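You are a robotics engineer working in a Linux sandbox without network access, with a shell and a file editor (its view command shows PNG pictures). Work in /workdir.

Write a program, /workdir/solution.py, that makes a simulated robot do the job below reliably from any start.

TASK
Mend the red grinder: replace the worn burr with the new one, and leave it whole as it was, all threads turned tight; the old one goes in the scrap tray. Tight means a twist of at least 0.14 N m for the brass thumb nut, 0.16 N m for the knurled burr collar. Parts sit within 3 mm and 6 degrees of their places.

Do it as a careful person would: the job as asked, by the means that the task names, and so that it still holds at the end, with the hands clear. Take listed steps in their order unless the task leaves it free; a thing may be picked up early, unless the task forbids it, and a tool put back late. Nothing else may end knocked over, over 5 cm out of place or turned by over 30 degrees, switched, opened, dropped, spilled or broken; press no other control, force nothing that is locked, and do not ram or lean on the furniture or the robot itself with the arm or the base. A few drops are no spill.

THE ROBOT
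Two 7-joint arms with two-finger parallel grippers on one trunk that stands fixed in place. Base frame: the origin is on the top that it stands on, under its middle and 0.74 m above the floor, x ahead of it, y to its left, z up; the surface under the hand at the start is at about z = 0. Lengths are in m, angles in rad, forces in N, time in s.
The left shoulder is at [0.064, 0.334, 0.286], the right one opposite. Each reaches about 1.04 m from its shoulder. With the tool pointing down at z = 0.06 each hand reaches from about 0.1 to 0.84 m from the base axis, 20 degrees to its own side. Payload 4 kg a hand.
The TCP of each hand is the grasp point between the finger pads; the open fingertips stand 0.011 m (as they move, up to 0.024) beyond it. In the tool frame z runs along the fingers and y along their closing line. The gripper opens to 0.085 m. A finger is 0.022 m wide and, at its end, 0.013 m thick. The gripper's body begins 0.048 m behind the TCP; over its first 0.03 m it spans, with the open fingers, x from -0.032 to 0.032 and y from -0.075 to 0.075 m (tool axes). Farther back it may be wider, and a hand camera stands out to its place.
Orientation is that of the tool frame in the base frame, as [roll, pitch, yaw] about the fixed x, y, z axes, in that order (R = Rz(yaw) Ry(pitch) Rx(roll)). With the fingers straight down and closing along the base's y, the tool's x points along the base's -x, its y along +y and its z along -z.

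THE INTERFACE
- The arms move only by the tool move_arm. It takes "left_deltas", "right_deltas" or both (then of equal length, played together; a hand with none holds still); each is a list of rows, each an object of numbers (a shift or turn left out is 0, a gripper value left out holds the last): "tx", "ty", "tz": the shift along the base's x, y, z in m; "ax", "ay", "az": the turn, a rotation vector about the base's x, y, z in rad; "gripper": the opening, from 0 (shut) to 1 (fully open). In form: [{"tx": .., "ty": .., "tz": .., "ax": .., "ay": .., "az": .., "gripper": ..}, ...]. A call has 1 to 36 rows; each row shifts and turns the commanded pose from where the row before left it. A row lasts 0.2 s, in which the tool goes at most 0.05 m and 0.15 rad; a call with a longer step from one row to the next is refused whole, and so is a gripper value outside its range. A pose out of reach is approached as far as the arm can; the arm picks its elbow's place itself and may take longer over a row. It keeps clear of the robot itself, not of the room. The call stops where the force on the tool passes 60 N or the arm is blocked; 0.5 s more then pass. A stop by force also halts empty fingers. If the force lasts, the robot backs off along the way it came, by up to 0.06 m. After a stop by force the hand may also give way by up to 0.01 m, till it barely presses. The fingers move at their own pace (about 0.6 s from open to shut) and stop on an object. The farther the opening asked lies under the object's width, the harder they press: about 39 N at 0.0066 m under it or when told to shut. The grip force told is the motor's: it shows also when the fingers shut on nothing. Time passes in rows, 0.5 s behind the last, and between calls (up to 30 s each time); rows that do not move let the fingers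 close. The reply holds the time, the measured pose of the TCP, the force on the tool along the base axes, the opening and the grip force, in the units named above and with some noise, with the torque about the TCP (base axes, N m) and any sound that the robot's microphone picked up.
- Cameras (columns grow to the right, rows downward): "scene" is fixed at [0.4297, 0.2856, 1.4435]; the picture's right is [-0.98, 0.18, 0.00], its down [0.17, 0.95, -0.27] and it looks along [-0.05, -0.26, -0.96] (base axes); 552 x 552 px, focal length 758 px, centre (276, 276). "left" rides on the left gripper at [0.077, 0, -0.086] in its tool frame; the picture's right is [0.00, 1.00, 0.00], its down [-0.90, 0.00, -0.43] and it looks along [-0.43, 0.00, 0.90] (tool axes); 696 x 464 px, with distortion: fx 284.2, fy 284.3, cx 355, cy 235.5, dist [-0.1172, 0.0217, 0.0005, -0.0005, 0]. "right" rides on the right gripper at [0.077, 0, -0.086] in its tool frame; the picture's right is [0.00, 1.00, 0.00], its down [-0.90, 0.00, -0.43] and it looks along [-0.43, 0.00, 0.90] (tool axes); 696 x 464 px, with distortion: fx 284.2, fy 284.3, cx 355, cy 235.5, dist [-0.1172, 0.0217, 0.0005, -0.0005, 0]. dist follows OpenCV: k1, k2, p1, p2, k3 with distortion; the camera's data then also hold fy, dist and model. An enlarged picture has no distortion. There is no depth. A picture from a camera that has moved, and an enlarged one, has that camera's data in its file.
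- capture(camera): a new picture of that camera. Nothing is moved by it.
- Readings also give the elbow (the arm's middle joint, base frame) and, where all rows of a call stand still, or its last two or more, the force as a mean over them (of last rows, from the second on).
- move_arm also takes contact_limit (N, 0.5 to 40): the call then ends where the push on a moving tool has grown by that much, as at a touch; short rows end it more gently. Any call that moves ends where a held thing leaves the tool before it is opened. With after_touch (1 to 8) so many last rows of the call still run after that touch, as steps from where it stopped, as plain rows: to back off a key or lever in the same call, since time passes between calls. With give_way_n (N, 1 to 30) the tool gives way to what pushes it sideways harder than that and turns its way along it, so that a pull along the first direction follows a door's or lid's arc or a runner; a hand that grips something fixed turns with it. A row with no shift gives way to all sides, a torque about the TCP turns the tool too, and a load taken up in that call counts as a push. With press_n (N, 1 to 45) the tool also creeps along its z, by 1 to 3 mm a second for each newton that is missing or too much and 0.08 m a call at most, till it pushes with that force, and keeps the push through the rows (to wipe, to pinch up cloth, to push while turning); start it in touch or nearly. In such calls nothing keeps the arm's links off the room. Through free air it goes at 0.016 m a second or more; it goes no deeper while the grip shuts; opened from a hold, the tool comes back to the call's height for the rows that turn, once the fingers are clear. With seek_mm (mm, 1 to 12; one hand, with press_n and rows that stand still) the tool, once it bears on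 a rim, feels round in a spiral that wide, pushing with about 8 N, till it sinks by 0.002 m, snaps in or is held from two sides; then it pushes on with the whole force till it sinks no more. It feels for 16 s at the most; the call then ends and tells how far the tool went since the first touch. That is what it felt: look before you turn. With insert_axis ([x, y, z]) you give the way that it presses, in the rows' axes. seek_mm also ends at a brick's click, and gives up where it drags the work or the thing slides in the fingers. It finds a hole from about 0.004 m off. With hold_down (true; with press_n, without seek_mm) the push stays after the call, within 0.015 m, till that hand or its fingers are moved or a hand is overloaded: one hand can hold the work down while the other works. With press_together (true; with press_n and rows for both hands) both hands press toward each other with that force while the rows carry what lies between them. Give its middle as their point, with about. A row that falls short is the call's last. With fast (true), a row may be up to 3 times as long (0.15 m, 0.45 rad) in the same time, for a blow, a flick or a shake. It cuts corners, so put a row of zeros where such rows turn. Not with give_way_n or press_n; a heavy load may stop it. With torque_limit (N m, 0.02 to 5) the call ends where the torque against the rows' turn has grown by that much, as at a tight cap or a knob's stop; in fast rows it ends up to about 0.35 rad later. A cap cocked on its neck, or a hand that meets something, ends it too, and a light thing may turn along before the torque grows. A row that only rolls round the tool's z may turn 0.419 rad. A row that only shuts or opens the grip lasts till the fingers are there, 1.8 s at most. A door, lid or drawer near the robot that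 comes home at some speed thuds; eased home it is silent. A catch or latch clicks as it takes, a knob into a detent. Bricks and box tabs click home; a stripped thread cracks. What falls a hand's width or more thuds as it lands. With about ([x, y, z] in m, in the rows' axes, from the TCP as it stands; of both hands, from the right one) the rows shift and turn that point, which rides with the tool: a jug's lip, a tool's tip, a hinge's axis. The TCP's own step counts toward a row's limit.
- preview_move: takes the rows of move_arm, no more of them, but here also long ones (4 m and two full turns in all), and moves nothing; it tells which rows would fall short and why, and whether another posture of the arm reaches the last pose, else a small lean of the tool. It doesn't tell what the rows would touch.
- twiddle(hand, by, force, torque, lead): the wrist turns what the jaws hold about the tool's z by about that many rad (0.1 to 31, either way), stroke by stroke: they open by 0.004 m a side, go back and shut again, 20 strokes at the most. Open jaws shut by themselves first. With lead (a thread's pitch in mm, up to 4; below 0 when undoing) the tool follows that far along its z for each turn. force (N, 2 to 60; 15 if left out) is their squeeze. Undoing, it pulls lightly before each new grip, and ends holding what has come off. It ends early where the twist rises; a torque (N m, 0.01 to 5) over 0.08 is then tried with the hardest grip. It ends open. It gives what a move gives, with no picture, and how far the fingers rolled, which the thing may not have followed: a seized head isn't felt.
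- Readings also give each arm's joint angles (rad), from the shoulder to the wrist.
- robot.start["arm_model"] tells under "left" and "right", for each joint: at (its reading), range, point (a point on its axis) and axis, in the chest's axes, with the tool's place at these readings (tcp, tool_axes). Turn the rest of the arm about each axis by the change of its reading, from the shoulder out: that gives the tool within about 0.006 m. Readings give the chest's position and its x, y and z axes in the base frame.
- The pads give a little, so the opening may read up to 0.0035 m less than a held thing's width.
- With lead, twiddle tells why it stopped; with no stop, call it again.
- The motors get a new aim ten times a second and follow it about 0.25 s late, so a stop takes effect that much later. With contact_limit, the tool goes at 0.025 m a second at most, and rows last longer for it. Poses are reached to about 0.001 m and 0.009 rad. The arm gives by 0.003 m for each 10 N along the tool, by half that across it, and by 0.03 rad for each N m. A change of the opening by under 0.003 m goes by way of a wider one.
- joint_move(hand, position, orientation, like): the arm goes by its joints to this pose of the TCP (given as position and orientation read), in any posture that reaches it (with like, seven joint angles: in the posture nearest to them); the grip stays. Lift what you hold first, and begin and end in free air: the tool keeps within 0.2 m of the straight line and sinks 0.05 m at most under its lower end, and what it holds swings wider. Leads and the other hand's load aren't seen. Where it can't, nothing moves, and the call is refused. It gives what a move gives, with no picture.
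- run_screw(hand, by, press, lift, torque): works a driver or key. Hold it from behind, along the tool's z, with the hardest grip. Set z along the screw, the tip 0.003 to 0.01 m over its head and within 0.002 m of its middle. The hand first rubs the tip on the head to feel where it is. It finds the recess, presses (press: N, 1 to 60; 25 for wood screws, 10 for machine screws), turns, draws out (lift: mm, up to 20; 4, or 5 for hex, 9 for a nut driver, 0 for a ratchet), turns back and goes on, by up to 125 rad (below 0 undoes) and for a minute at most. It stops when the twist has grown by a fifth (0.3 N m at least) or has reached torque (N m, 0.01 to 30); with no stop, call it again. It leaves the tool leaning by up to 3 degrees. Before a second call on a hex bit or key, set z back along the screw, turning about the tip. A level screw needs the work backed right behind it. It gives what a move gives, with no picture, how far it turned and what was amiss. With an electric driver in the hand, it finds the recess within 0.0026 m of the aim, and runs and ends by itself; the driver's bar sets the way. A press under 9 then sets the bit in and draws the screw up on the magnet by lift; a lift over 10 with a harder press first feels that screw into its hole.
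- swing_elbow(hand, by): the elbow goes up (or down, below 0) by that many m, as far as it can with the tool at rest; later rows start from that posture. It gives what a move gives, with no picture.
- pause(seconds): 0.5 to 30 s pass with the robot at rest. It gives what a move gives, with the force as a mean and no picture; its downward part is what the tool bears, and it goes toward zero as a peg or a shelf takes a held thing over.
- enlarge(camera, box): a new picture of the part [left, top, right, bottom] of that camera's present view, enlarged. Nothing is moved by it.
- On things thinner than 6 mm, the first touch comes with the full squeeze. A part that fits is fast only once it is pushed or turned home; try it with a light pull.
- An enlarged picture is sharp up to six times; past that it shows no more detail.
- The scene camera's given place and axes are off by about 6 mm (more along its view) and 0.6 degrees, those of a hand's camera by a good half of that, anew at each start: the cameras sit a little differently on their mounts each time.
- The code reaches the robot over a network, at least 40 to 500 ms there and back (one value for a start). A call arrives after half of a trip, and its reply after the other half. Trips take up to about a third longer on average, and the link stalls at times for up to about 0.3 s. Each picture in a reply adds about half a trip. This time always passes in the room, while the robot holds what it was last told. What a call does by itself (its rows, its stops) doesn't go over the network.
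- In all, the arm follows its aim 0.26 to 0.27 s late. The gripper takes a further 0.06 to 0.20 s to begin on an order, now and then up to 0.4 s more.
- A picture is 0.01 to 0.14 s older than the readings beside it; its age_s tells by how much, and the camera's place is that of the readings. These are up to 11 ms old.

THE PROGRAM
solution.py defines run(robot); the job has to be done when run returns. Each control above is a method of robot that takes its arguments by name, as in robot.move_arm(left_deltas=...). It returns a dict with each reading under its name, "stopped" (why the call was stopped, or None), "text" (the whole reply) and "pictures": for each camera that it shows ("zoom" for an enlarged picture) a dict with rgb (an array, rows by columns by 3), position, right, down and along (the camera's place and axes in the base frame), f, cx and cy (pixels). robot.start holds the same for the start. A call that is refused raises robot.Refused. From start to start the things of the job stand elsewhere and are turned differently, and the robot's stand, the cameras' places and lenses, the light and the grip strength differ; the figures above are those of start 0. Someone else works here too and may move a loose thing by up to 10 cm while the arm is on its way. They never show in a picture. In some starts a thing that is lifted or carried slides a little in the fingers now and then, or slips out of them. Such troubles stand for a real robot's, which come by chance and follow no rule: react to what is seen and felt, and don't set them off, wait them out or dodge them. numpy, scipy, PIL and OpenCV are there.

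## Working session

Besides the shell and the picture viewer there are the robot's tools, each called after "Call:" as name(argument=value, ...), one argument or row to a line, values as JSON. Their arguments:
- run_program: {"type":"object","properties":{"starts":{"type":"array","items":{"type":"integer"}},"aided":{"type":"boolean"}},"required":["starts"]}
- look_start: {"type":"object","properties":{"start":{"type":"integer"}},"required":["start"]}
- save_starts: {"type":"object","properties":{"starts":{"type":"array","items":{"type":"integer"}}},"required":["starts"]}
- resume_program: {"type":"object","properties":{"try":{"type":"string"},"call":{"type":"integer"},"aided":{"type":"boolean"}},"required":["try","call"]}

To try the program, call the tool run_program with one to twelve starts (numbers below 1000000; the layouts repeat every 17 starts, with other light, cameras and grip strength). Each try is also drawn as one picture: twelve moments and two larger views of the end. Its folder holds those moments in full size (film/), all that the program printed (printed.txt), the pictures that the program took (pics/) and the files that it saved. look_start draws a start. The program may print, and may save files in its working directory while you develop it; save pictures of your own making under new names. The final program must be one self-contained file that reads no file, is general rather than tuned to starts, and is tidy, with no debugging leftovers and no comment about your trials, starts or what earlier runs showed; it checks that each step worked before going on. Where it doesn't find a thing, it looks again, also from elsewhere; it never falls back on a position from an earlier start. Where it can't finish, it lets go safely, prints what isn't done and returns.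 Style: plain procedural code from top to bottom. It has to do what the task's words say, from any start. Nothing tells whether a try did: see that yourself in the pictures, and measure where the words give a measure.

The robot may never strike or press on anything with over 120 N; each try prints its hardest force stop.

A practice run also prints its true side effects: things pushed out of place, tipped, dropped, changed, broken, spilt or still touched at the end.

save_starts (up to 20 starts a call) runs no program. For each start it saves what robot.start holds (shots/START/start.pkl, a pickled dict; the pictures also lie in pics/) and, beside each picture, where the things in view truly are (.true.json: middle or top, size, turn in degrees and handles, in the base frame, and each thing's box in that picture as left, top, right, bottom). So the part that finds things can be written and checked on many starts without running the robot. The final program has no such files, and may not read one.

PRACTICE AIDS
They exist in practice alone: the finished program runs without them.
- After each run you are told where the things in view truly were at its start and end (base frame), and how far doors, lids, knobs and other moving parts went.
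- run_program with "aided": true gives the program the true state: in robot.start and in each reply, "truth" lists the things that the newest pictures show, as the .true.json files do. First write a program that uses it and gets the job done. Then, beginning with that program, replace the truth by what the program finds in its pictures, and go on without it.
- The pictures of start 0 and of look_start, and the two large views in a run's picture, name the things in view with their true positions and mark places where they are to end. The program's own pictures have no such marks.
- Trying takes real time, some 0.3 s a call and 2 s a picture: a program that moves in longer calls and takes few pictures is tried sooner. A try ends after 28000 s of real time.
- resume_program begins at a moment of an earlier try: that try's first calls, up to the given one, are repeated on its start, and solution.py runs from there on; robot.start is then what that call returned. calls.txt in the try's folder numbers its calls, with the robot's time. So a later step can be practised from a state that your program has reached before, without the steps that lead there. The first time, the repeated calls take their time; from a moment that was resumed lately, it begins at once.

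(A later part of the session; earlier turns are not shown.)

```bash
cd /workdir && sed -n 420,860p main.py
```

```text
    strength = np.clip((np.hypot(gx, gy) - 0.012) / 0.03, 0, 1)
    bare = (np.abs(cv2.blur(tint[..., 2] - tint[..., 1], (3, 3))) < 0.04) & (strength < 0.5) & (tint[..., 0] > -0.7)
    return strength, strength[..., None] * unit(np.dstack([gx * gx - gy * gy, 2 * gx * gy])), bare


def bare_table(picture):
    tint, seen = overhead(picture, 0)
    bare = morph(seen & texture(tint)[2], cv2.MORPH_OPEN, 0.012)
    return np.any([np.zeros_like(bare), *patches(bare, 0.03)], axis=0)


def likely_places(picture, name):
    """Points of the table with something of this part's size on them, the likeliest first."""
    radius = 1.25 * PARTS[name]['radius'] + 0.004
    tint, seen = overhead(picture, PARTS[name]['height'] / 2)
    strength, ways, bare = texture(tint)
    inner = disc(radius).astype(np.float32)
    ring = disc(radius + 0.02).astype(np.float32)
    ring -= np.pad(inner, (len(ring) - len(inner)) // 2)

    def mean(image, window):
        return cv2.filter2D(image.astype(np.float32), -1, window / window.sum())

    curved = mean(strength * seen, inner) - np.linalg.norm(mean(ways * seen[..., None], inner), axis=2)
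    merit = np.sqrt(np.maximum(curved, 0)) * mean(bare & seen, ring) ** 2 * seen
    merit = cv2.GaussianBlur(merit * morph(world['table'], cv2.MORPH_DILATE, 0.03), (0, 0), 0.15 * radius / CELL)
    peaks = (merit == cv2.dilate(merit, disc(radius))) & (merit > 0.08)
    return CELLS[peaks][np.argsort(-merit[peaks])]


def see_tray(picture):
    """Note the yellow tray's place, if the picture shows it whole."""
    tint, seen = overhead(picture, TRAY_RIM)
    for patch in patches(seen & (tint[..., 2] > 0.6) & (tint[..., 1] < 0.7), 0.006):
        centre, size, degrees = cv2.minAreaRect(CELLS[patch][:, :2].astype(np.float32))
        if (np.abs(np.sort(size)[::-1] - TRAY_SIZE) < 0.015).all():
            world['tray'] = (np.r_[centre, 0], np.radians(degrees + 90 * (size[1] > size[0])))
            return True
    return False


# ---------------------------------------------------------------- what stands where

def grinder_axis():
    return world['bodies']['grinder'][1]


def base_middle():
    return grinder_axis() + BASE_AHEAD * level(world['heading'])


def on_axis(body):
    return apart(body[1], grinder_axis()) < 0.006 and body[1][2] > 0.13 and tilt(body) < 0.3


def stack():
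    """The grinder and the parts that are on it."""
    return [body for name, body in world['bodies'].items() if name == 'grinder' or on_axis(body)]


def stack_top():
    return max(span(body)[1] for body in stack())


def in_tray(point):
    return 'tray' in world and within(point, *world['tray'], TRAY_SIZE)


def floor_at(point):
    """The point of the table, the tray or the grinder's base under this one."""
    on_base = within(point, base_middle(), world['heading'], BASE_SIZE)
    return np.r_[point[:2], GRINDER_BASE if on_base else TRAY_FLOOR if in_tray(point) else 0]


def obstacles(without=None):
    """Everything in the hand's way, as upright cylinders: x, y, radius, top."""
    found = [(*middle(body)[:2], girth(body), span(body)[1])
             for name, body in world['bodies'].items() if name not in ('grinder', without)]
    if 'heading' in world:
        ahead, beside = level(world['heading']), level(world['heading'] + np.pi / 2)
        spindle_top = PARTS['grinder']['height']
        pieces = [(0, 0, 0.004, spindle_top), (0, 0, 0.023, BURR['seat']), (0.07, 0, 0.02, 0.11)]
        pieces += [(a, b, 0.03, GRINDER_TOP) for a in (-0.02, 0.02) for b in (-0.022, 0.022)]
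        pieces += [(a, b, 0.03, GRINDER_BASE) for a in np.linspace(-0.032, 0.096, 5) for b in (-0.03, 0.03)]
        found += [(*(grinder_axis() + a * ahead + b * beside)[:2], radius, top) for a, b, radius, top in pieces]
    if 'tray' in world:
        centre, angle = world['tray']
        long, short = TRAY_SIZE[0] / 2 * level(angle), TRAY_SIZE[1] / 2 * level(angle + np.pi / 2)
        found += [(*(centre + side * a + along * b)[:2], 0.003, TRAY_RIM) for a, b in ((long, short), (short, long))
                  for side in (-1, 1) for along in np.linspace(-1, 1, 9)]
    return np.array(found + world['clutter']).reshape(-1, 4)


def hand_shape(poses, opening):
    """The hand and what it holds at each pose, as upright cylinders: x, y, radius, bottom."""
    balls = [(0, 0, -0.09, 0.045), (0.083, 0, -0.098, 0.022), (0.05, 0, -0.1, 0.02), (-0.04, 0, -0.105, 0.025)]
    balls += [(0, 0, z, 0.05) for z in (-0.16, -0.22, -0.28, -0.33)]
    for side in (-1, 1):
        balls += [(0, side * (opening / 2 + 0.005), fingertip(opening) - 0.009, 0.009),
                  (0, side * (opening / 2 + 0.016), -0.025, 0.02),
                  (0, side * 0.052, -0.06, 0.025), (0.06, side * 0.03, -0.145, 0.028)]
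    balls = np.array(balls)
    shapes = []
    for pose, tool in zip(poses, attitude(poses).as_matrix()):
        centres = pose[:3] + balls[:, :3] @ tool.T
        shapes.append(np.column_stack([centres[:, :2], balls[:, 3], centres[:, 2] - balls[:, 3]]))
        if arm['held']:
            body = held_body(pose[:3], tool)
            shapes[-1] = np.vstack([shapes[-1], (*middle(body)[:2], girth(body), span(body)[0])])
    return np.array(shapes)


def gaps(poses, opening, without=None):
    """Sideways and upward gaps, for each pose, piece of the hand and obstacle."""
    hand, things = hand_shape(poses, opening)[:, :, None].astype(np.float32), obstacles(without).astype(np.float32)
    return apart(hand, things) - hand[..., 2] - things[:, 2], hand[..., 3] - things[:, 3]


def crowding(poses, opening, without=None):
    """For each pose, how hemmed in the hand is, and its narrowest gap."""
    room = np.maximum(*gaps(poses, opening, without)).min(2, initial=1)
    return np.linalg.norm(np.maximum(0.03 - room, 0), axis=1), room.min(1)


# ---------------------------------------------------------------- moving the arm

def note(reply):
    arm.update(reply=reply, at=np.array(reply['right_position']),
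               tool=Rotation.from_euler('xyz', reply['right_orientation']))


def aim(position, tool):
    """Record where the arm is aimed. The last joint tells which whole turn the yaw is in."""
    closing, fingers = tool.apply([[0, 1, 0], [0, 0, 1]])
    yaw = np.arctan2(-closing[0], closing[1])
    yaw += 2 * np.pi * round((arm['reply']['right_joint angles'][6] - 2.2 - yaw) / (2 * np.pi))
    arm.update(aim=np.r_[position, yaw, np.arctan2(-fingers @ level(yaw), -fingers[2])], aim_tool=tool)


def row(shift=(0, 0, 0), turn=(0, 0, 0)):
    return dict(zip(('tx', 'ty', 'tz', 'ax', 'ay', 'az'), map(float, (*shift, *turn))))


def send(rows, **options):
    """Play rows; true if they ran to their end and the hand arrived."""
    note(arm['robot'].move_arm(right_deltas=rows, **options))
    position, tool = arm['aim'][:3], arm['aim_tool']
    for one in rows:
        position = position + [one.get(key, 0) for key in ('tx', 'ty', 'tz')]
        tool = Rotation.from_rotvec([one.get(key, 0) for key in ('ax', 'ay', 'az')]) * tool
    arrived = (not arm['reply']['stopped'] and 'press_n' not in options
               and np.linalg.norm(position - arm['at']) < 0.015 and (tool * arm['tool'].inv()).magnitude() < 0.15)
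    aim(*((position, tool) if arrived else (arm['at'], arm['tool'])))
    if arm['held'] and arm['reply']['right_opening'] < PARTS[arm['held'][0]]['radius']:
        world['lost'], arm['held'] = arm['at'], None
        raise Slipped
    return arrived


def rows_through(poses, step, turn_step=0.14):
    rows, last, last_tool = [], arm['aim'], arm['aim_tool']
    for pose in poses:
        count = 1 + int(max(np.linalg.norm((pose - last)[:3]) / step, np.linalg.norm((pose - last)[3:]) / turn_step))
        for between in np.linspace(last, pose, count + 1)[1:]:
            tool = attitude(between)
            turn = (tool * last_tool.inv()).as_rotvec()
            pieces = 1 + int(np.linalg.norm(turn) / (1.05 * turn_step))
            rows += [row((between - last)[:3] / pieces, turn / pieces)] * pieces
            last, last_tool = between, tool
    return rows


def move(*poses, step=0.045, **options):
    rows = rows_through(poses, step)
    return all(send(rows[i:i + 36], **options) for i in range(0, len(rows), 36))


def feel(pose, step=0.005, limit=6):
    """Go to a pose slowly; false if the hand touched something first."""
    return move(pose, step=step, contact_limit=limit)


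def settle(pose):
    """Take out what the friction in the joints leaves of the way."""
    for _ in range(4):
        error = pose[:3] - arm['at']
        if np.linalg.norm(error[:2]) < 0.0006 and abs(error[2]) < 0.001 or np.linalg.norm(error) > 0.015:
            return
        send([row(0.7 * error), {}])


def set_opening(opening):
    send([dict(gripper=float(min(opening / FULL_OPENING, 1))), {}])


def reachable(pose):
    over = np.r_[pose[:2], max(pose[2], 0.2), pose[3:]]
    rows = rows_through([np.r_[arm['aim'][:2], max(arm['aim'][2], 0.2), arm['aim'][3:]], over, pose], 0.2, 0.6)
    return 'fall short' not in arm['robot'].preview_move(right_deltas=rows)['text']


def go_home():
    """Rise, and bring the arm into a posture that leaves the wrist free to roll both ways."""
    if arm['aim'][2] < HIGH + 0.02:
        move(raised(arm['aim'], HIGH + 0.04 - arm['aim'][2]))
    try:
        note(arm['robot'].joint_move(hand='right', position=HOME[:3].tolist(), like=HOME_POSTURE,
                                     orientation=attitude(HOME).as_euler('xyz').tolist()))
        aim(arm['at'], arm['tool'])
    except arm['robot'].Refused:
        move(HOME)


def travel(pose, without=None):
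    """Go to a pose, no higher than it takes to pass over everything; false if it is out of reach."""
    for attempt in range(2):
        start, opening = arm['aim'], arm['reply']['right_opening']
        count = 2 + int(max(apart(pose, start) / 0.035, np.linalg.norm((pose - start)[3:]) / 0.135))
        path = np.linspace(start, pose, count)
        if apart(pose, start) > 0.015 or np.linalg.norm((pose - start)[3:]) > 0.15:
            sideways, upward = gaps(path, opening)
            rise = np.where(sideways < 0.02, 0.015 - upward, 0).max((1, 2), initial=0)
            rise = np.maximum(rise, 0.075 - hand_shape(path, opening)[..., 3].min(1))
            ramps = path[:, 2] + rise - 0.04 * np.abs(np.arange(count) - np.arange(count)[:, None])
            path[:, 2] = ramps.max(1)
        narrow = crowding(pose[None], opening, without)[1][0] < 0.008
        if move(*path) and feel(pose) if narrow else move(*path, pose):
            return True
        if not attempt:
            go_home()
    return False


def go(pose, without=None):
    if not travel(pose, without):
        raise Stuck(f'the hand could not get to {np.round(pose[:3], 2)}')


# ---------------------------------------------------------------- finding things

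def viewpoints(near):
    """Poses high over the table from which all of it can be seen, the nearest first."""
    spots = CELLS[::80, ::80][world['table'][::80, ::80]]
    spots = spots[(np.abs(apart(spots, arm['shoulder']) - 0.47) < 0.25) & (np.linalg.norm(spots, axis=1) > 0.2)]
    spots = [near, near, *spots[np.argsort(apart(spots, near))]]
    return [np.r_[spot[:2], HIGH + 0.03, (-3.9, -0.9)[i % 2], 0] for i, spot in enumerate(spots)]


def put_stack_at(point):
    for name, foot, axis in stack():
        world['bodies'][name] = (name, np.r_[point[:2], foot[2]], axis)


def see_axis(reach):
    """Measure the grinder's axis from where the hand is; true if it was within reach."""
    picture = zoom(grinder_axis() + (GRINDER_TOP + stack_top()) / 2 * UP, 0.05 + reach)
    held = [held_body(picture['tcp'], picture['tool'])] if arm['held'] else []
    bodies, score = locate(picture, [stack()], held, STANDING if camera['mount'].any() else MOUNTING, reach)
    if score > 0.4:
        put_stack_at(bodies[0][1])
    return score > 0.4


def find_grinder():
    """Look over the table for red things until one of them is the grinder."""
    for pose in [HOME, *viewpoints(HOME[:3])[2:]]:
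        if not travel(np.r_[pose[:2], HOME[2], pose[3:]]):
            continue
        tint, seen = overhead(capture(), 0.11)
        red = morph(seen & (tint[..., 1] > 0.45) & (tint[..., 2] < 0.4), cv2.MORPH_CLOSE, 0.04)
        for patch in patches(red, 0.001)[:3]:
            put_stack_at(CELLS[patch].mean(0))
            if see_axis(0.06):
                return
    raise Stuck('the grinder was not found')


def over_grinder(height, yaw):
    """Bring the hand over the grinder, and measure where its axis is now."""
    for _ in range(3):
        go(np.r_[grinder_axis()[:2], height, yaw, 0])
        if not see_axis(0.01):
            find_grinder()
        elif apart(arm['at'], grinder_axis()) < 0.006:
            return
    raise Stuck('the grinder does not show clearly')


def calibrate():
    """Find how the camera sits on the hand, from several views of the grinder; give wide pictures."""
    views, pictures, places, readings = [], [], [], []
    for yaw, height, aside in ((-0.8, 0.38, 0), (-0.8, 0.285, 0), (-2.3, 0.31, 0.04), (-3.9, 0.36, 0.05),
                               (-3.9, 0.285, 0)):
        go(np.r_[(grinder_axis() + aside * level(yaw))[:2], height, yaw, 0])
        send([{}])
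        picture = zoom(grinder_axis() + 0.22 * UP, 0.06)
        bodies, score = locate(picture, [stack()], [], MOUNTING, 0.012, np.arange(-0.009, 0.01, 0.003))
        if score < 0.4:
            return None
        points, pixels, normal = trace(picture, *outline(picture, bodies), 0.0006)
        upright = Rotation.align_vectors(UP, bodies[0][2])[0]
        views.append((picture, upright.apply(points - bodies[0][1]), pixels, normal))
        places.append(np.hstack([arm['tool'].as_matrix(), np.eye(3)[:, :2]]))
        readings.append(picture['position'] - arm['at'])
        if height > 0.3:
            pictures.append(capture())
    fit = np.linalg.lstsq(np.vstack(places), np.concatenate(readings), rcond=None)[0]
    camera.update(offset=fit[:3], bias=np.r_[fit[3:], 0])

    def misses_of(unknowns):
        foot = grinder_axis() + np.r_[unknowns[6:], 0]
        return np.concatenate([misses(placed(picture, unknowns[:6]), foot + points, pixels, normal)
                               for picture, points, pixels, normal in views])

    fit = adjust(misses_of, np.zeros(8), np.r_[MOUNTING, 0.01, 0.01], rounds=25)
    if np.median(np.abs(misses_of(fit))) > 0.0003:
        return None
    camera['mount'] = fit[:6]
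    put_stack_at(grinder_axis() + np.r_[fit[6:], 0])
    return pictures


def map_table(pictures):
    """Note the table, the grinder's heading, and as clutter all else that stands on the table."""
    table = np.any([bare_table(picture) for picture in pictures], axis=0)
    covered = cv2.distanceTransform((~table).astype(np.uint8), cv2.DIST_L2, 3).clip(0, 0.015 / CELL)
    near = apart(CELLS, grinder_axis()) < 0.15
    world['heading'] = max(np.radians(np.arange(0, 360, 3)), key=lambda heading: covered[near][
        within(CELLS[near], grinder_axis() + BASE_AHEAD * level(heading), heading, BASE_SIZE)].sum())
    hull = np.zeros(table.shape, np.uint8)
    cv2.fillConvexPoly(hull, cv2.convexHull(cv2.findNonZero(table.astype(np.uint8))), 1)
    known = within(CELLS, base_middle(), world['heading'], BASE_SIZE + 0.06)
    known |= within(CELLS, *world['tray'], TRAY_SIZE + 0.05) | (apart(CELLS, world['bodies']['new burr'][1]) < 0.045)
    world['table'] = table | known & (hull > 0)
    clutter = morph(morph(hull, cv2.MORPH_ERODE, 0.02) & ~world['table'], cv2.MORPH_OPEN, 0.005)
    fringe = CELLS[clutter & ~morph(clutter, cv2.MORPH_ERODE, 0.003)]
    world['clutter'] = [(x, y, 0.005, 0.28) for x, y in np.unique(np.round(fringe[:, :2] / 0.015), axis=0) * 0.015]


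def find_tray(near):
    for pose in viewpoints(near):
        if travel(pose) and see_tray(capture()):
            return
    raise Stuck('the scrap tray was not found')


def examine(name, point, reach):
    """Look closely from where the hand is; give the part if it rests within reach of the point."""
    part = PARTS[name]
    picture = zoom(point + part['height'] / 2 * UP, reach + np.hypot(part['radius'], part['height'] / 2))
    others = [body for body in world['bodies'].values() if body[0] != name and apart(body[1], point) < 0.15]
    (body,), score = locate(picture, rest_poses(name, point), others, RESTING, reach)
    if 0.3 < score < 0.6:
        near = np.r_[middle(body)[:2], point[2]]
        (propped,), better = locate(picture, rest_poses(name, near), others, PROPPED, 0.012, (-0.007, 0, 0.007))
        if better > score + 0.1:
            body, score = propped, better
    taken = any(np.linalg.norm(middle(body) - middle(other)) < 0.012 for other in others)
    return body if score > FOUND and not taken and right_colour(picture, body) else None


def examine_axis(name):
    """Look from over the grinder; give the part if it is on the axis."""
    part = PARTS[name]
    guess = (name, grinder_axis() + part['seat'] * UP, UP)
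    picture = zoom(middle(guess) + 0.015 * UP, part['radius'] + 0.025)
    others = [body for body in stack() if body[0] != name]
    (body,), score = locate(picture, [[guess]], others, SLIDING, 0.002, np.arange(-0.002, 0.036, 0.001))
    return body if score > FOUND and right_colour(picture, body) else None


def search(name, near):
    """Look all over the table, in the tray and on the grinder for a part."""
    reach = 0.012 + PARTS[name]['radius']
    for i, pose in enumerate(viewpoints(near)):
        if not travel(pose):
            continue
        picture = capture()
        see_tray(picture)
        places = [point for point in likely_places(picture, name)
                  if all(apart(point, middle(body)) > girth(body) for body in world['bodies'].values())][:4]
        places = [(floor_at(point) if 'heading' in world else point, reach) for point in places]
        if i % 2 and 'heading' in world:
            places += [(world['tray'][0] + TRAY_FLOOR * UP, 0.06), (grinder_axis() + GRINDER_TOP * UP, 0.05),
                       (floor_at(grinder_axis() + 0.085 * level(world['heading'])), 0.06)]
        for point, radius in places:
            body = in_view(picture, point[None])[0] and examine(name, point, radius)
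            if body:
                return body
    raise Stuck(f'the {name} was not found')


def find(name):
    """Look for a part where it was last, then everywhere; note and give its body."""
    last = world['bodies'].get(name)
    if last and on_axis(last):
        over_grinder(stack_top() + 0.045, np.clip(arm['aim'][3], YAW_LOW, YAW_HIGH))
        body = examine_axis(name)
    elif last:
        pose = upright_grips(last)[0]
        floor = floor_at(last[1]) if span(last)[0] < 0.1 else np.r_[last[1][:2], GRINDER_TOP]
        body = (travel(np.r_[pose[:2], floor[2] + 0.13, pose[3:]])
                and examine(name, np.r_[middle(last)[:2], floor[2]], 0.02))
    else:
        set_opening(FULL_OPENING)
        body = None
        if apart(world['lost'], grinder_axis()) < 0.08:
            go(np.r_[grinder_axis()[:2], HIGH, arm['aim'][3], 0])
            body = examine_axis(name)
    world['bodies'].pop(name, None)
    world['bodies'][name] = body or search(name, middle(last) if last else world['lost'])
    return world['bodies'][name]


def survey():
    """Find the grinder, the tray and the new burr, calibrate the camera and map the table."""
    pictures = [capture()]
    for _ in range(3):
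        find_grinder()
        more = calibrate()
        if more:
            break
    else:
        raise Stuck('the camera could not be calibrated on the grinder')
    left_side = np.array([0.3, 0.08, HOME[2], HOME[3], 0])
    go(left_side)
    pictures += [*more, capture()]
    world['table'] = morph(np.any([bare_table(picture) for picture in pictures], axis=0), cv2.MORPH_CLOSE, 0.03)
    if not any(see_tray(picture) for picture in pictures[::-1]):
        find_tray(left_side)
    places = likely_places(pictures[-1], 'new burr')[:2]
    burr = next(filter(None, (examine('new burr', point, 0.025) for point in places)), None)
    world['bodies']['new burr'] = burr or search('new burr', HOME)
    map_table(pictures)


# ---------------------------------------------------------------- gripping and setting down

def held_body(position, tool):
    name, foot, axis = arm['held']
    return name, position + tool @ foot, tool @ axis
```

```bash
cd /workdir && sed -n 860,1270p main.py
```

```text
    return name, position + tool @ foot, tool @ axis


def hold(body, position, tool):
    name, foot, axis = body
    arm['held'] = (name, (foot - position) @ tool, axis @ tool)
    world['bodies'].pop(name, None)


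def see_held():
    """Measure how the part sits in the fingers; give its body, or None if it sits askew."""
    guess = held_body(arm['at'], arm['tool'].as_matrix())
    part = PARTS[guess[0]]
    picture = zoom(guess[1] + 0.8 * part['height'] * UP, part['radius'] + 0.015)
    (body,), score = locate(picture, [[guess]], stack(), SLIDING, 0.003, np.arange(-0.012, 0.008, 0.001))
    if score < FOUND or tilt(body) > 0.07:
        return None
    hold(body, picture['tcp'], picture['tool'])
    return body


def wide_enough(name):
    return min(2 * PARTS[name]['radius'] + 0.02, FULL_OPENING)


def tips_below(width, lean):
    """How far the lowest corner of the fingers is under the TCP."""
    return fingertip(width) * np.cos(lean) + 0.011 * abs(np.sin(lean))


def grip_pose(body, yaw, lean=0.0):
    """The pose that has the part's waist between the pads and the fingertips off the floor."""
    name, foot, axis = body
    pose = np.array([0, 0, 0, yaw, lean])
    fingers = attitude(pose).apply(UP)
    low, high = PARTS[name]['waist']
    pose[:3] = foot + (high if axis @ fingers < 0 else low) * axis - 0.01 * fingers
    spare = 0.002 if lean or name == 'nut' else 0.0004
    pose[2] = max(pose[2], span(body)[0] + spare + tips_below(2 * PARTS[name]['radius'], lean))
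    return pose


def least_crowded(poses, name):
    """The poses in order of the room they leave the hand, and the narrowest gap of each."""
    poses = np.array(poses)
    cost, gap = crowding(poses, wide_enough(name), without=name)
    order = np.argsort(cost + 0.002 * np.abs(poses[:, 3] - YAW_EASY))
    return poses[order], gap[order]


def yaws_along(heading):
    """The yaws within the wrist's range at which the hand leans along a heading."""
    yaw = (heading - YAW_LOW) % (2 * np.pi) + YAW_LOW
    return [yaw] if yaw < YAW_HIGH + 0.2 else []


def is_lying(body):
    return abs(body[2][2]) < 0.8


def upright_grips(body):
    """Poses that grip a body from straight above, the best first."""
    heading = np.arctan2(body[2][1], body[2][0])
    yaws = yaws_along(heading) + yaws_along(heading + np.pi) if is_lying(body) else YAWS
    return least_crowded([grip_pose(body, yaw) for yaw in yaws], body[0])[0]


def close_on(name, pose):
    """Come down round a part and shut the fingers; true if they are as far apart as it is wide."""
    if feel(pose):
        settle(pose)
    elif arm['at'][2] > pose[2] + 0.004:
        return False
    set_opening(0)
    return abs(arm['reply']['right_opening'] - 2 * PARTS[name]['radius']) < 0.005


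def back_off(name):
    set_opening(wide_enough(name))
    move(raised(arm['aim'], 0.06))


def pick(body, pose):
    """Take a loose part at this pose, after a last look from close by; true if it is held."""
    name = body[0]
    set_opening(wide_enough(name))
    go(raised(pose, span(body)[1] - span(body)[0] + 0.02), without=name)
    picture = zoom(middle(body), girth(body) + 0.02)
    (body,), score = locate(picture, [[body]], [], RESTING, 0.008)
    if score < 0.4:
        return False
    pose = grip_pose(body, *pose[3:])
    move(np.r_[pose[:2], arm['aim'][2], pose[3:]])
    if not close_on(name, pose):
        back_off(name)
        return False
    hold(body, arm['at'], arm['tool'].as_matrix())
    move(raised(arm['aim'], 0.02), step=0.01)
    return True


def placing(point, yaw, lean=0.0):
    """The pose at which the held part, or else the fingers, just touch a floor at this point."""
    pose = np.array([0, 0, 0, yaw, lean])
    body = held_body(pose[:3], attitude(pose).as_matrix())
    pose[:2] = point[:2] - middle(body)[:2]
    pose[2] = point[2] + max(-span(body)[0], tips_below(2 * PARTS[body[0]]['radius'], lean))
    return pose


def let_go():
    body = held_body(arm['at'], arm['tool'].as_matrix())
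    arm['held'], world['bodies'][body[0]] = None, body
    back_off(body[0])


def set_down(pose):
    go(raised(pose, 0.02))
    feel(raised(pose, -0.006), step=0.002, limit=3)
    let_go()


def free_spot(leans=(0.0,)):
    """A point of bare table near the hand, and a yaw, with room for the held part at these leans."""
    name = arm['held'][0]
    inland = cv2.distanceTransform(world['table'].astype(np.uint8), cv2.DIST_L2, 3)[::8, ::8] * CELL
    spots, inland = CELLS[::8, ::8][inland > 0.05], inland[inland > 0.05]
    things = obstacles()
    room = np.minimum((apart(spots[:, None], things) - things[:, 2]).min(1), inland - 0.02) - PARTS[name]['radius']
    strain = np.maximum(np.abs(apart(spots, arm['shoulder']) - 0.42) - 0.18, 0)
    strain += np.maximum(0.2 - np.linalg.norm(spots, axis=1), 0)
    merit = np.minimum(room, 0.07) - strain - 0.1 * apart(spots, grinder_axis())
    best = np.argsort(-merit)[:60]
    choices = [(spots[i], yaw) for i in best for yaw in YAWS]
    cost = 0.002 * np.abs(np.tile(YAWS, len(best)) - YAW_EASY) - np.repeat(merit[best], len(YAWS))
    for lean in leans:
        cost += crowding(np.array([placing(spot, yaw, lean) for spot, yaw in choices]), wide_enough(name))[0]
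    refused = []
    for i in np.argsort(cost):
        spot, yaw = choices[i]
        if all(apart(spot, other) > 0.05 or abs(yaw - turn) > 0.5 for other, turn in refused):
            if all(reachable(placing(spot, yaw, lean)) for lean in leans):
                return spot, yaw
            refused.append((spot, yaw))
    raise Stuck(f'there is no room to set the {name} down')


def park():
    set_down(placing(*free_spot()))


def turn_up(body):
    """Bring a fallen part one step nearer to standing on the table.

    Taken with the hand leaning toward its top and set down with the opposite lean, it makes
    a quarter turn. Where the hand has no room to lean, the part is first moved into the open.
    """
    name, _, axis = body
    heading = np.arctan2(axis[1], axis[0])
    if is_lying(body):
        ways = [(yaw, lean) for lean in LEANS for yaw in yaws_along(heading + np.pi * (lean < 0))]
    else:
        ways = [(yaw, lean) for lean in LEANS for yaw in YAWS if axis[2] < 0]
    poses, room = least_crowded([grip_pose(body, *way) for way in ways], name) if ways else ([], [])
    pose = next((pose for pose, gap in zip(poses, room) if gap > -0.002 and reachable(pose)), None)
    if pose is None:
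        if pick(body, upright_grips(body)[0]):
            set_down(placing(*free_spot(LEANS)))
    elif pick(body, pose):
        lean = np.clip(pose[4] - np.sign(pose[4]) * tilt(body), LEANS[1], LEANS[0])
        set_down(placing(*free_spot(LEANS), lean))


def scrap():
    """Set the held burr down in the tray."""
    for _ in range(4):
        centre, angle = world['tray']
        yaws = yaws_along(angle + np.pi / 2) + yaws_along(angle - np.pi / 2)
        pose = least_crowded([placing(centre + TRAY_FLOOR * UP, yaw) for yaw in yaws], 'worn burr')[0][0]
        go(raised(pose, 0.16))
        if not see_tray(capture()):
            find_tray(centre)
        elif apart(world['tray'][0], centre) < 0.015:
            return set_down(pose)
    raise Stuck('the scrap tray does not stay in one place')


# ---------------------------------------------------------------- taking off and fitting

def turn_rows(name, step, count):
    """Rows that roll the hand and follow the part's thread; a step above zero undoes it."""
    return [row(step * PARTS[name]['lead'] * UP, step * UP)] * count


def regrip(name, height, yaw):
    """Let go of a part on the axis, roll the wrist to a yaw and grip again."""
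    roll = yaw - arm['aim'][3]
    count = 1 + int(abs(roll) / 0.41)
    opening = (2 * PARTS[name]['radius'] + 0.014) / FULL_OPENING
    send([row((height - arm['aim'][2]) * UP), dict(gripper=opening), *[row(turn=roll / count * UP)] * count, {}])
    settle(np.r_[grinder_axis()[:2], height])
    set_opening(0)


def comes_free():
    """Pull lightly; true if the gripped part follows and lifts off its thread."""
    for _ in range(2):
        send([row(0.00125 * UP)] * 2 + [{}] * 3)
        if arm['reply']['right_mean force'][2] < -4.5:
            return False
    return feel(raised(arm['aim'], 0.01), step=0.002, limit=8)


def take_off(body):
    """Unscrew a part if it has a thread, and lift it clear of the grinder; true if it is held."""
    name, foot, _ = body
    part = PARTS[name]
    foot = np.r_[grinder_axis()[:2], foot[2] if foot[2] > part['seat'] + 0.0025 else part['seat']]
    pose = grip_pose((name, foot, UP), YAW_LOW if part['thread'] else YAW_EASY)
    set_opening(wide_enough(name))
    go(np.r_[pose[:2], arm['aim'][2], pose[3:]], without=name)
    if not close_on(name, pose):
        back_off(name)
        return False
    height, start = pose[2], arm['at']
    for stroke in range(int(part['thread'] / 4) + 6 if part['thread'] else 0):
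        if stroke:
            regrip(name, height, YAW_LOW)
        start = np.r_[arm['at'][:2], pose[2]] + (height - pose[2]) * UP
        send(turn_rows(name, 0.41, 10))
        if comes_free():
            break
        height = min(height + 4.1 * part['lead'], pose[2] + part['thread'] * part['lead'])
    else:
        if part['thread']:
            back_off(name)
            return False
    hold((name, foot + (height - pose[2]) * UP + (arm['at'] - start)[2] * UP, UP), arm['at'], arm['tool'].as_matrix())
    hang = arm['at'][2] - held_body(arm['at'], arm['tool'].as_matrix())[1][2]
    if not feel(raised(arm['aim'], stack_top() + 0.015 + hang - arm['aim'][2]), limit=10):
        let_go()
    return bool(arm['held'])


def seat(name):
    """Lower the held part onto its place, or onto the start of its thread; true if it is there."""
    part = PARTS[name]
    yaw = YAW_HIGH if part['thread'] else YAW_EASY
    rest = part['seat'] + part['thread'] * part['lead']
    for _ in range(3):
        over_grinder(placing(stack_top() * UP, yaw)[2] + 0.02, yaw)
        body = see_held()
        if not body:
            return False
        pose = np.r_[arm['at'] + grinder_axis() + (part['entry'] + 0.003) * UP - body[1], yaw, 0]
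        if feel(pose):
            settle(pose)
        feel(raised(arm['aim'], rest - part['entry'] - 0.008), step=0.0015, limit=4)
        body = see_held()
        if body and body[1][2] > rest + 0.0018:
            send([{}] * 3, press_n=6, seek_mm=4)
            body = see_held()
        if body and abs(body[1][2] - rest) < 0.002 and on_axis(body):
            return True
        if not feel(raised(arm['aim'], stack_top() + 0.015 - rest), limit=10):
            return True
    return False


def screw_down(name):
    """Turn a part down its thread and tighten it; true if it got tight at the thread's end."""
    part = PARTS[name]
    arm['held'], world['bodies'][name] = None, (name, grinder_axis() + part['seat'] * UP, UP)
    home = grip_pose(world['bodies'][name], YAW_HIGH)[2]
    turned, twists, tight = 0.0, None, False
    while turned < part['thread'] + 8 and not tight:
        left = part['thread'] - turned
        if arm['aim'][3] < YAW_LOW + 0.1:
            regrip(name, home + max(left, 0) * part['lead'], YAW_HIGH)
        start = arm['aim'][3]
        room = start - YAW_LOW
        if twists is None:
            step, way = (0.4, min(room, left - 1.5)) if left > 2 else (0.08, min(room, 2.8))
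            count = int(np.ceil(way / step))
            if not send(turn_rows(name, -way / count, count), torque_limit=0.2):
                twists = []
        else:
            send(turn_rows(name, -0.02, 1))
            twists.append(arm['reply']['right_ft_torque'][2])
            tight = (len(twists) > 1 and twists[-1] > TIGHT and twists[-2] + twists[-1] > 2 * TIGHT_ENOUGH
                     or len(twists) > 25 and np.mean(twists[-10:]) > TIGHT_ENOUGH)
            if len(twists) > 4 and np.mean(twists[-4:]) < 0.08:
                twists = None
        turned += max(start - arm['aim'][3], 0.02)
    back_off(name)
    return tight and turned > part['thread'] - 4


def stands_on_table(body):
    return tilt(body) < 0.07 and span(body)[0] < 0.003


def remove(name):
    """Take a part off the grinder, and see it standing on the table or, if worn, lying in the tray."""
    for _ in range(12):
        try:
            body = find(name)
            if on_axis(body):
                take_off(body)
            elif name == 'worn burr':
                if in_tray(middle(body)) and span(body)[0] < 0.015:
                    return
                pick(body, upright_grips(body)[0])
            elif stands_on_table(body):
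                return
            else:
                turn_up(body)
            if arm['held']:
                scrap() if name == 'worn burr' else park()
        except Slipped:
            print(f'The {name} slipped out of the fingers.')
    raise Stuck(f'the {name} could not be taken off and put away')


def fit(name):
    """Put a part on the grinder, tighten it if it has a thread, and see that it sits right."""
    part, fast = PARTS[name], False
    for _ in range(12):
        try:
            body = find(name)
            if on_axis(body):
                if (fast or not part['thread']) and abs(body[1][2] - part['seat']) < 0.0028 and tilt(body) < 0.07:
                    world['bodies'][name] = (name, grinder_axis() + part['seat'] * UP, UP)
                    return
                take_off(body)
            elif tilt(body) < 0.07:
                pick(body, upright_grips(body)[0])
            else:
                turn_up(body)
            fast = False
            if arm['held'] and not seat(name):
                park()
            elif arm['held'] and part['thread']:
                fast = screw_down(name)
            elif arm['held']:
                let_go()
        except Slipped:
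            print(f'The {name} slipped out of the fingers.')
    raise Stuck(f'the {name} could not be fitted')


# ---------------------------------------------------------------- the job

def begin(robot):
    """Take stock of the robot, and move the left arm out of the way."""
    start = robot.start
    lens = start['pictures']['right']
    for record in (arm, camera, world):
        record.clear()
    note(start)
    aim(arm['at'], arm['tool'])
    arm.update(robot=robot, held=None,
               shoulder=np.add(start['chest position'], start['arm_model']['right']['point'][0]))
    camera.update(lens=lens, mount=np.zeros(6), bias=np.zeros(3),
                  offset=arm['tool'].inv().apply(lens['position'] - arm['at']),
                  axes=arm['tool'].inv().as_matrix() @ given_axes(lens))
    assembled = ('grinder', 'worn burr', 'nut', 'collar', 'funnel')
    world.update(bodies={name: (name, np.r_[HOME[:2], PARTS[name]['seat']], UP) for name in assembled},
                 table=apart(CELLS, np.array([0.25, -0.1])) < 0.3, clutter=[])
    way = LEFT_REST - start['left_position']
    count = 1 + int(np.linalg.norm(way) / 0.045)
    note(robot.move_arm(left_deltas=[row(way / count)] * count))
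    go_home()


def withdraw():
    """Set down whatever is still held, and take the open hand up and away."""
    try:
        if arm['held']:
            park()
    except (Slipped, Stuck, arm['robot'].Refused):
        if arm['held']:
            feel(raised(arm['aim'], -arm['aim'][2]), limit=3)
    arm['held'] = None
    set_opening(FULL_OPENING)
    move(raised(arm['aim'], max(HIGH + 0.05 - arm['aim'][2], 0)))


def run(robot):
    steps = [('take off the', remove, name) for name in ('funnel', 'collar', 'nut', 'worn burr')]
    steps += [('fit the', fit, name) for name in ('new burr', 'nut', 'collar', 'funnel')]
    steps += [('check the', remove, 'worn burr')]
    try:
        begin(robot)
        survey()
        while steps:
            _, action, name = steps[0]
            action(name)
            steps.pop(0)
        print('The grinder is mended, and the worn burr is in the scrap tray.')
    except (Stuck, robot.Refused) as reason:
        print(f'Stopped: {reason}. Not done:', ', '.join(f'{words} {name}' for words, _, name in steps))
    withdraw()
```

```bash
cd /workdir && cat dev.py
```

```text
# ======== development hooks ========
import sys, time, pickle, traceback
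_LOG=[]; _T0=time.time(); _S=dict(truth={},minelbow=9,depth=0,n={})
_FULL={'funnel':'bean funnel','collar':'knurled burr collar','nut':'brass thumb nut','new burr':'new burr','worn burr':'worn burr'}
def _f(v):
    if isinstance(v,tuple) and len(v)==3 and isinstance(v[0],str): return f"<{v[0]} {np.round(v[1]*1000,1).tolist()} t{np.degrees(tilt(v)):.0f}>"
    if isinstance(v,np.ndarray): return str(np.round(v,3).tolist())
    if isinstance(v,(float,np.floating)): return f'{v:.3f}'
    if isinstance(v,dict): return '{}'
    if isinstance(v,(list,tuple)): return '['+','.join(_f(x) for x in v[:3])+']'
    return str(v)
def _p(*a): print(f"{_S.get('calls',0):4d} {arm['reply']['time_s'] if 'reply' in arm else 0:6.1f}",' '*_S['depth'],*a,flush=True)
def _wrap(name):
    fn=globals()[name]
    def w(*a,**k):
        _p('>',name,*map(_f,a)); _S['depth']+=1
        try: r=fn(*a,**k)
        finally: _S['depth']-=1
        if r is not None: _p('<',name,_f(r))
        return r
    globals()[name]=w
for _n in 'remove fit find search take_off seat screw_down pick park scrap turn_up free_spot go_home find_grinder find_tray calibrate withdraw'.split(): _wrap(_n)
_locate=locate
def locate(picture,guesses,others,slack,reach,heights=(0,)):
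    t=time.process_time(); bodies,score=_locate(picture,guesses,others,slack,reach,heights)
    b=bodies[0]; s=''; tr=_S['truth'].get(_FULL.get(b[0]))
    if tr: s=f"err {np.round(1000*(middle(b)-tr['centre']),1).tolist()} t{tr['tilt']}"
    _LOG[-1].setdefault('fits',[]).append((bodies,others,score))
    _p(f"  {sys._getframe(1).f_code.co_name} #{len(_LOG)-1} {score:.2f}",_f(b),s,f'{time.process_time()-t:.1f}s')
    return bodies,score
_develop=develop
def develop(picture):
    p=_develop(picture); _LOG.append({k:v for k,v in p.items() if k not in('gx','gy','ways')}); _LOG[-1].update(rgb=cv2.imencode('.png',p['rgb'])[1],truth=dict(_S['truth']),call=_S['calls']); return p
_right_colour=right_colour
def right_colour(picture,body):
    points=outline(picture,[body])[0]; r=_right_colour(picture,body)
    _p('  colour',body[0],_f(np.median(tints(sample(picture['rgb'],project(picture,(points+points.mean(0))/2)[None])[0]),0)-world['tint']),r); return r
class _Robot:
    def __init__(s,r): s.r=r; s.start=r.start; s.Refused=r.Refused
    def __getattr__(s,n):
        def call(**k):
            _S['calls']=_S.get('calls',0)+1
            if n=='move_arm' and 'right_deltas' in k: k=_sabotage(k)
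            r=getattr(s.r,n)(**k)
            for t in r.get('truth',[]): _S['truth'][t['name']]=t
            if 'right_elbow' in r: _S['minelbow']=min(_S['minelbow'],r['right_elbow'][2])
            if n=='preview_move':
                if 'short' in r['text']: _p('  preview',r['text'][28:110])
            elif n in('move_arm','joint_move'):
                extra=[l[:140] for l in r['text'].split('\n') if not l.startswith(('left_','right_','chest','time_s')) and 'joints allow' not in l and 'head pan' not in l and l.strip()]
                who=sys._getframe(1)
                while who.f_code.co_name in('send','move','<genexpr>','feel'): who=who.f_back
                who=who.f_code.co_name
                if extra or who in('screw_down','comes_free','close_on','seat'): _p(' ',who,r['right_position'],'F',r.get('right_mean force',r['right_force']),'M',r['right_ft_torque'][2],'o',r['right_opening'],'j7',r['right_joint angles'][6],*extra)
            return r
        return call
def _sabotage(k): return k
_run=run
def run(robot):
    out=sys.stdout; sys.stdout=open('out.txt','w')
    try: _run(_Robot(robot))
    except Exception: traceback.print_exc(file=sys.stdout)
    _p('END minelbow',_S['minelbow'],'wall',int(time.time()-_T0),'mount',_f(camera['mount']*1000),'bias',_f(camera['bias']*1000),_f(camera['offset']*1000),'heading',np.degrees(world.get('heading',0)))
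    pickle.dump(dict(log=_LOG,world=world,camera=camera),open('log2.pkl','wb')); sys.stdout.close(); sys.stdout=out
    L=open('out.txt').read().split('\n'); print('\n'.join([l for l in L if l.startswith(('The ','Stopped','Traceback','DROP'))]+[x[:200] for x in L[-3:-1]]))
```

Call:
run_program(
  starts=[0,5,11],
  aided=true,
)

```text
start 0: the program ran to its end; ended at 630 s after 347 calls; force stops 0; side effects: none; picture: runs/013_start0/film.png
truly, at the start (base frame, m): red grinder middle [0.478, -0.14, 0.093], turned 86.0 degrees; new burr middle [0.299, 0.038, 0.012], turned -159.0 degrees; bean funnel middle [0.446, -0.138, 0.223], turned 86.0 degrees; brass thumb nut middle [0.446, -0.138, 0.183], turned 86.0 degrees; knurled burr collar middle [0.446, -0.138, 0.173], turned 86.0 degrees; scrap top [0.156, 0.099, 0.004], turned 135.0 degrees
truly, at the end (base frame, m): red grinder middle [0.435, -0.107, 0.093], turned -163.0 degrees; new burr middle [0.444, -0.137, 0.164], turned -125.0 degrees; bean funnel middle [0.445, -0.137, 0.223], turned 82.0 degrees; brass thumb nut middle [0.444, -0.137, 0.183], turned -78.0 degrees; knurled burr collar middle [0.444, -0.137, 0.173], turned 96.0 degrees; worn burr middle [0.157, 0.104, 0.016], turned -160.0 degrees; scrap top [0.156, 0.099, 0.004], turned 135.0 degrees; scrap tray middle [0.156, 0.099, 0.014], turned 135.0 degrees
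The collar slipped out of the fingers.
The grinder is mended, and the worn burr is in the scrap tray.
 345  626.2  > withdraw
 347  629.6  END minelbow 0.4866 wall 1078 mount [-2.124, -0.328, -1.802, 2.554, 0.653, 4.433] bias [-0.149, -0.827, 0.0] [76.852, -0.095, -86.135] heading 354.0

start 5: the program ran to its end; ended at 623 s after 338 calls; force stops 0; side effects: none; picture: runs/013_start5/film.png
truly, at the start (base frame, m): red grinder middle [0.499, -0.257, 0.093], turned 131.0 degrees; new burr middle [0.291, -0.078, 0.012], turned 137.0 degrees; bean funnel middle [0.476, -0.278, 0.223], turned 131.0 degrees; knurled burr collar middle [0.476, -0.278, 0.173], turned 131.0 degrees; scrap top [0.191, 0.064, 0.004], turned 135.0 degrees; leaflet middle [0.363, -0.545, 0.133], turned 141.0 degrees
truly, at the end (base frame, m): red grinder middle [0.498, -0.257, 0.093], turned 132.0 degrees; new burr middle [0.474, -0.278, 0.164], turned 172.0 degrees; bean funnel middle [0.475, -0.279, 0.223], turned 126.0 degrees; knurled burr collar middle [0.475, -0.278, 0.173], turned -9.0 degrees; worn burr middle [0.192, 0.066, 0.016], turned 134.0 degrees; scrap top [0.191, 0.064, 0.004], turned 135.0 degrees; scrap tray middle [0.191, 0.064, 0.014], turned 135.0 degrees
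The grinder is mended, and the worn burr is in the scrap tray.
 336  618.7  > withdraw
 338  622.5  END minelbow 0.4744 wall 1085 mount [-1.443, -0.322, 3.69, 0.294, 2.613, -1.317] bias [-0.307, -0.773, 0.0] [76.863, 0.044, -86.104] heading 42.0

start 11: the program ran to its end; ended at 92 s after 56 calls; force stops 0; side effects: none; picture: runs/013_start11/film.png
truly, at the start (base frame, m): red grinder middle [0.344, -0.183, 0.093], turned 114.0 degrees; new burr middle [0.132, 0.176, 0.012], turned -8.0 degrees; bean funnel middle [0.316, -0.196, 0.223], turned 114.0 degrees; brass thumb nut middle [0.316, -0.196, 0.183], turned 114.0 degrees; knurled burr collar middle [0.316, -0.196, 0.173], turned 114.0 degrees; scrap top [0.305, 0.066, 0.004], turned 177.0 degrees; scrap tray middle [0.305, 0.066, 0.014], turned 177.0 degrees; leaflet middle [0.342, -0.611, 0.133], turned 132.0 degrees
truly, at the end (base frame, m): red grinder middle [0.344, -0.183, 0.093], turned 114.0 degrees; new burr middle [0.132, 0.176, 0.012], turned -8.0 degrees; bean funnel middle [0.316, -0.196, 0.223], turned 114.0 degrees; brass thumb nut middle [0.316, -0.196, 0.183], turned 114.0 degrees; knurled burr collar middle [0.316, -0.196, 0.173], turned 114.0 degrees; worn burr middle [0.316, -0.196, 0.164], turned 114.0 degrees; scrap top [0.305, 0.066, 0.004], turned 177.0 degrees; scrap tray middle [0.305, 0.066, 0.014], turned 177.0 degrees
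Stopped: the camera could not be calibrated on the grinder. Not done: take off the funnel, take off the collar, take off the nut, take off the worn burr, fit the new burr, fit the nut, fit the collar, fit the funnel, check the worn burr
  54   88.7  > withdraw
  56   91.6  END minelbow 0.6943 wall 133 mount [0.0, 0.0, 0.0, 0.0, 0.0, 0.0] bias [0.0, 0.0, 0.0] [76.5, 0.38, -86.2] heading 0.0
```

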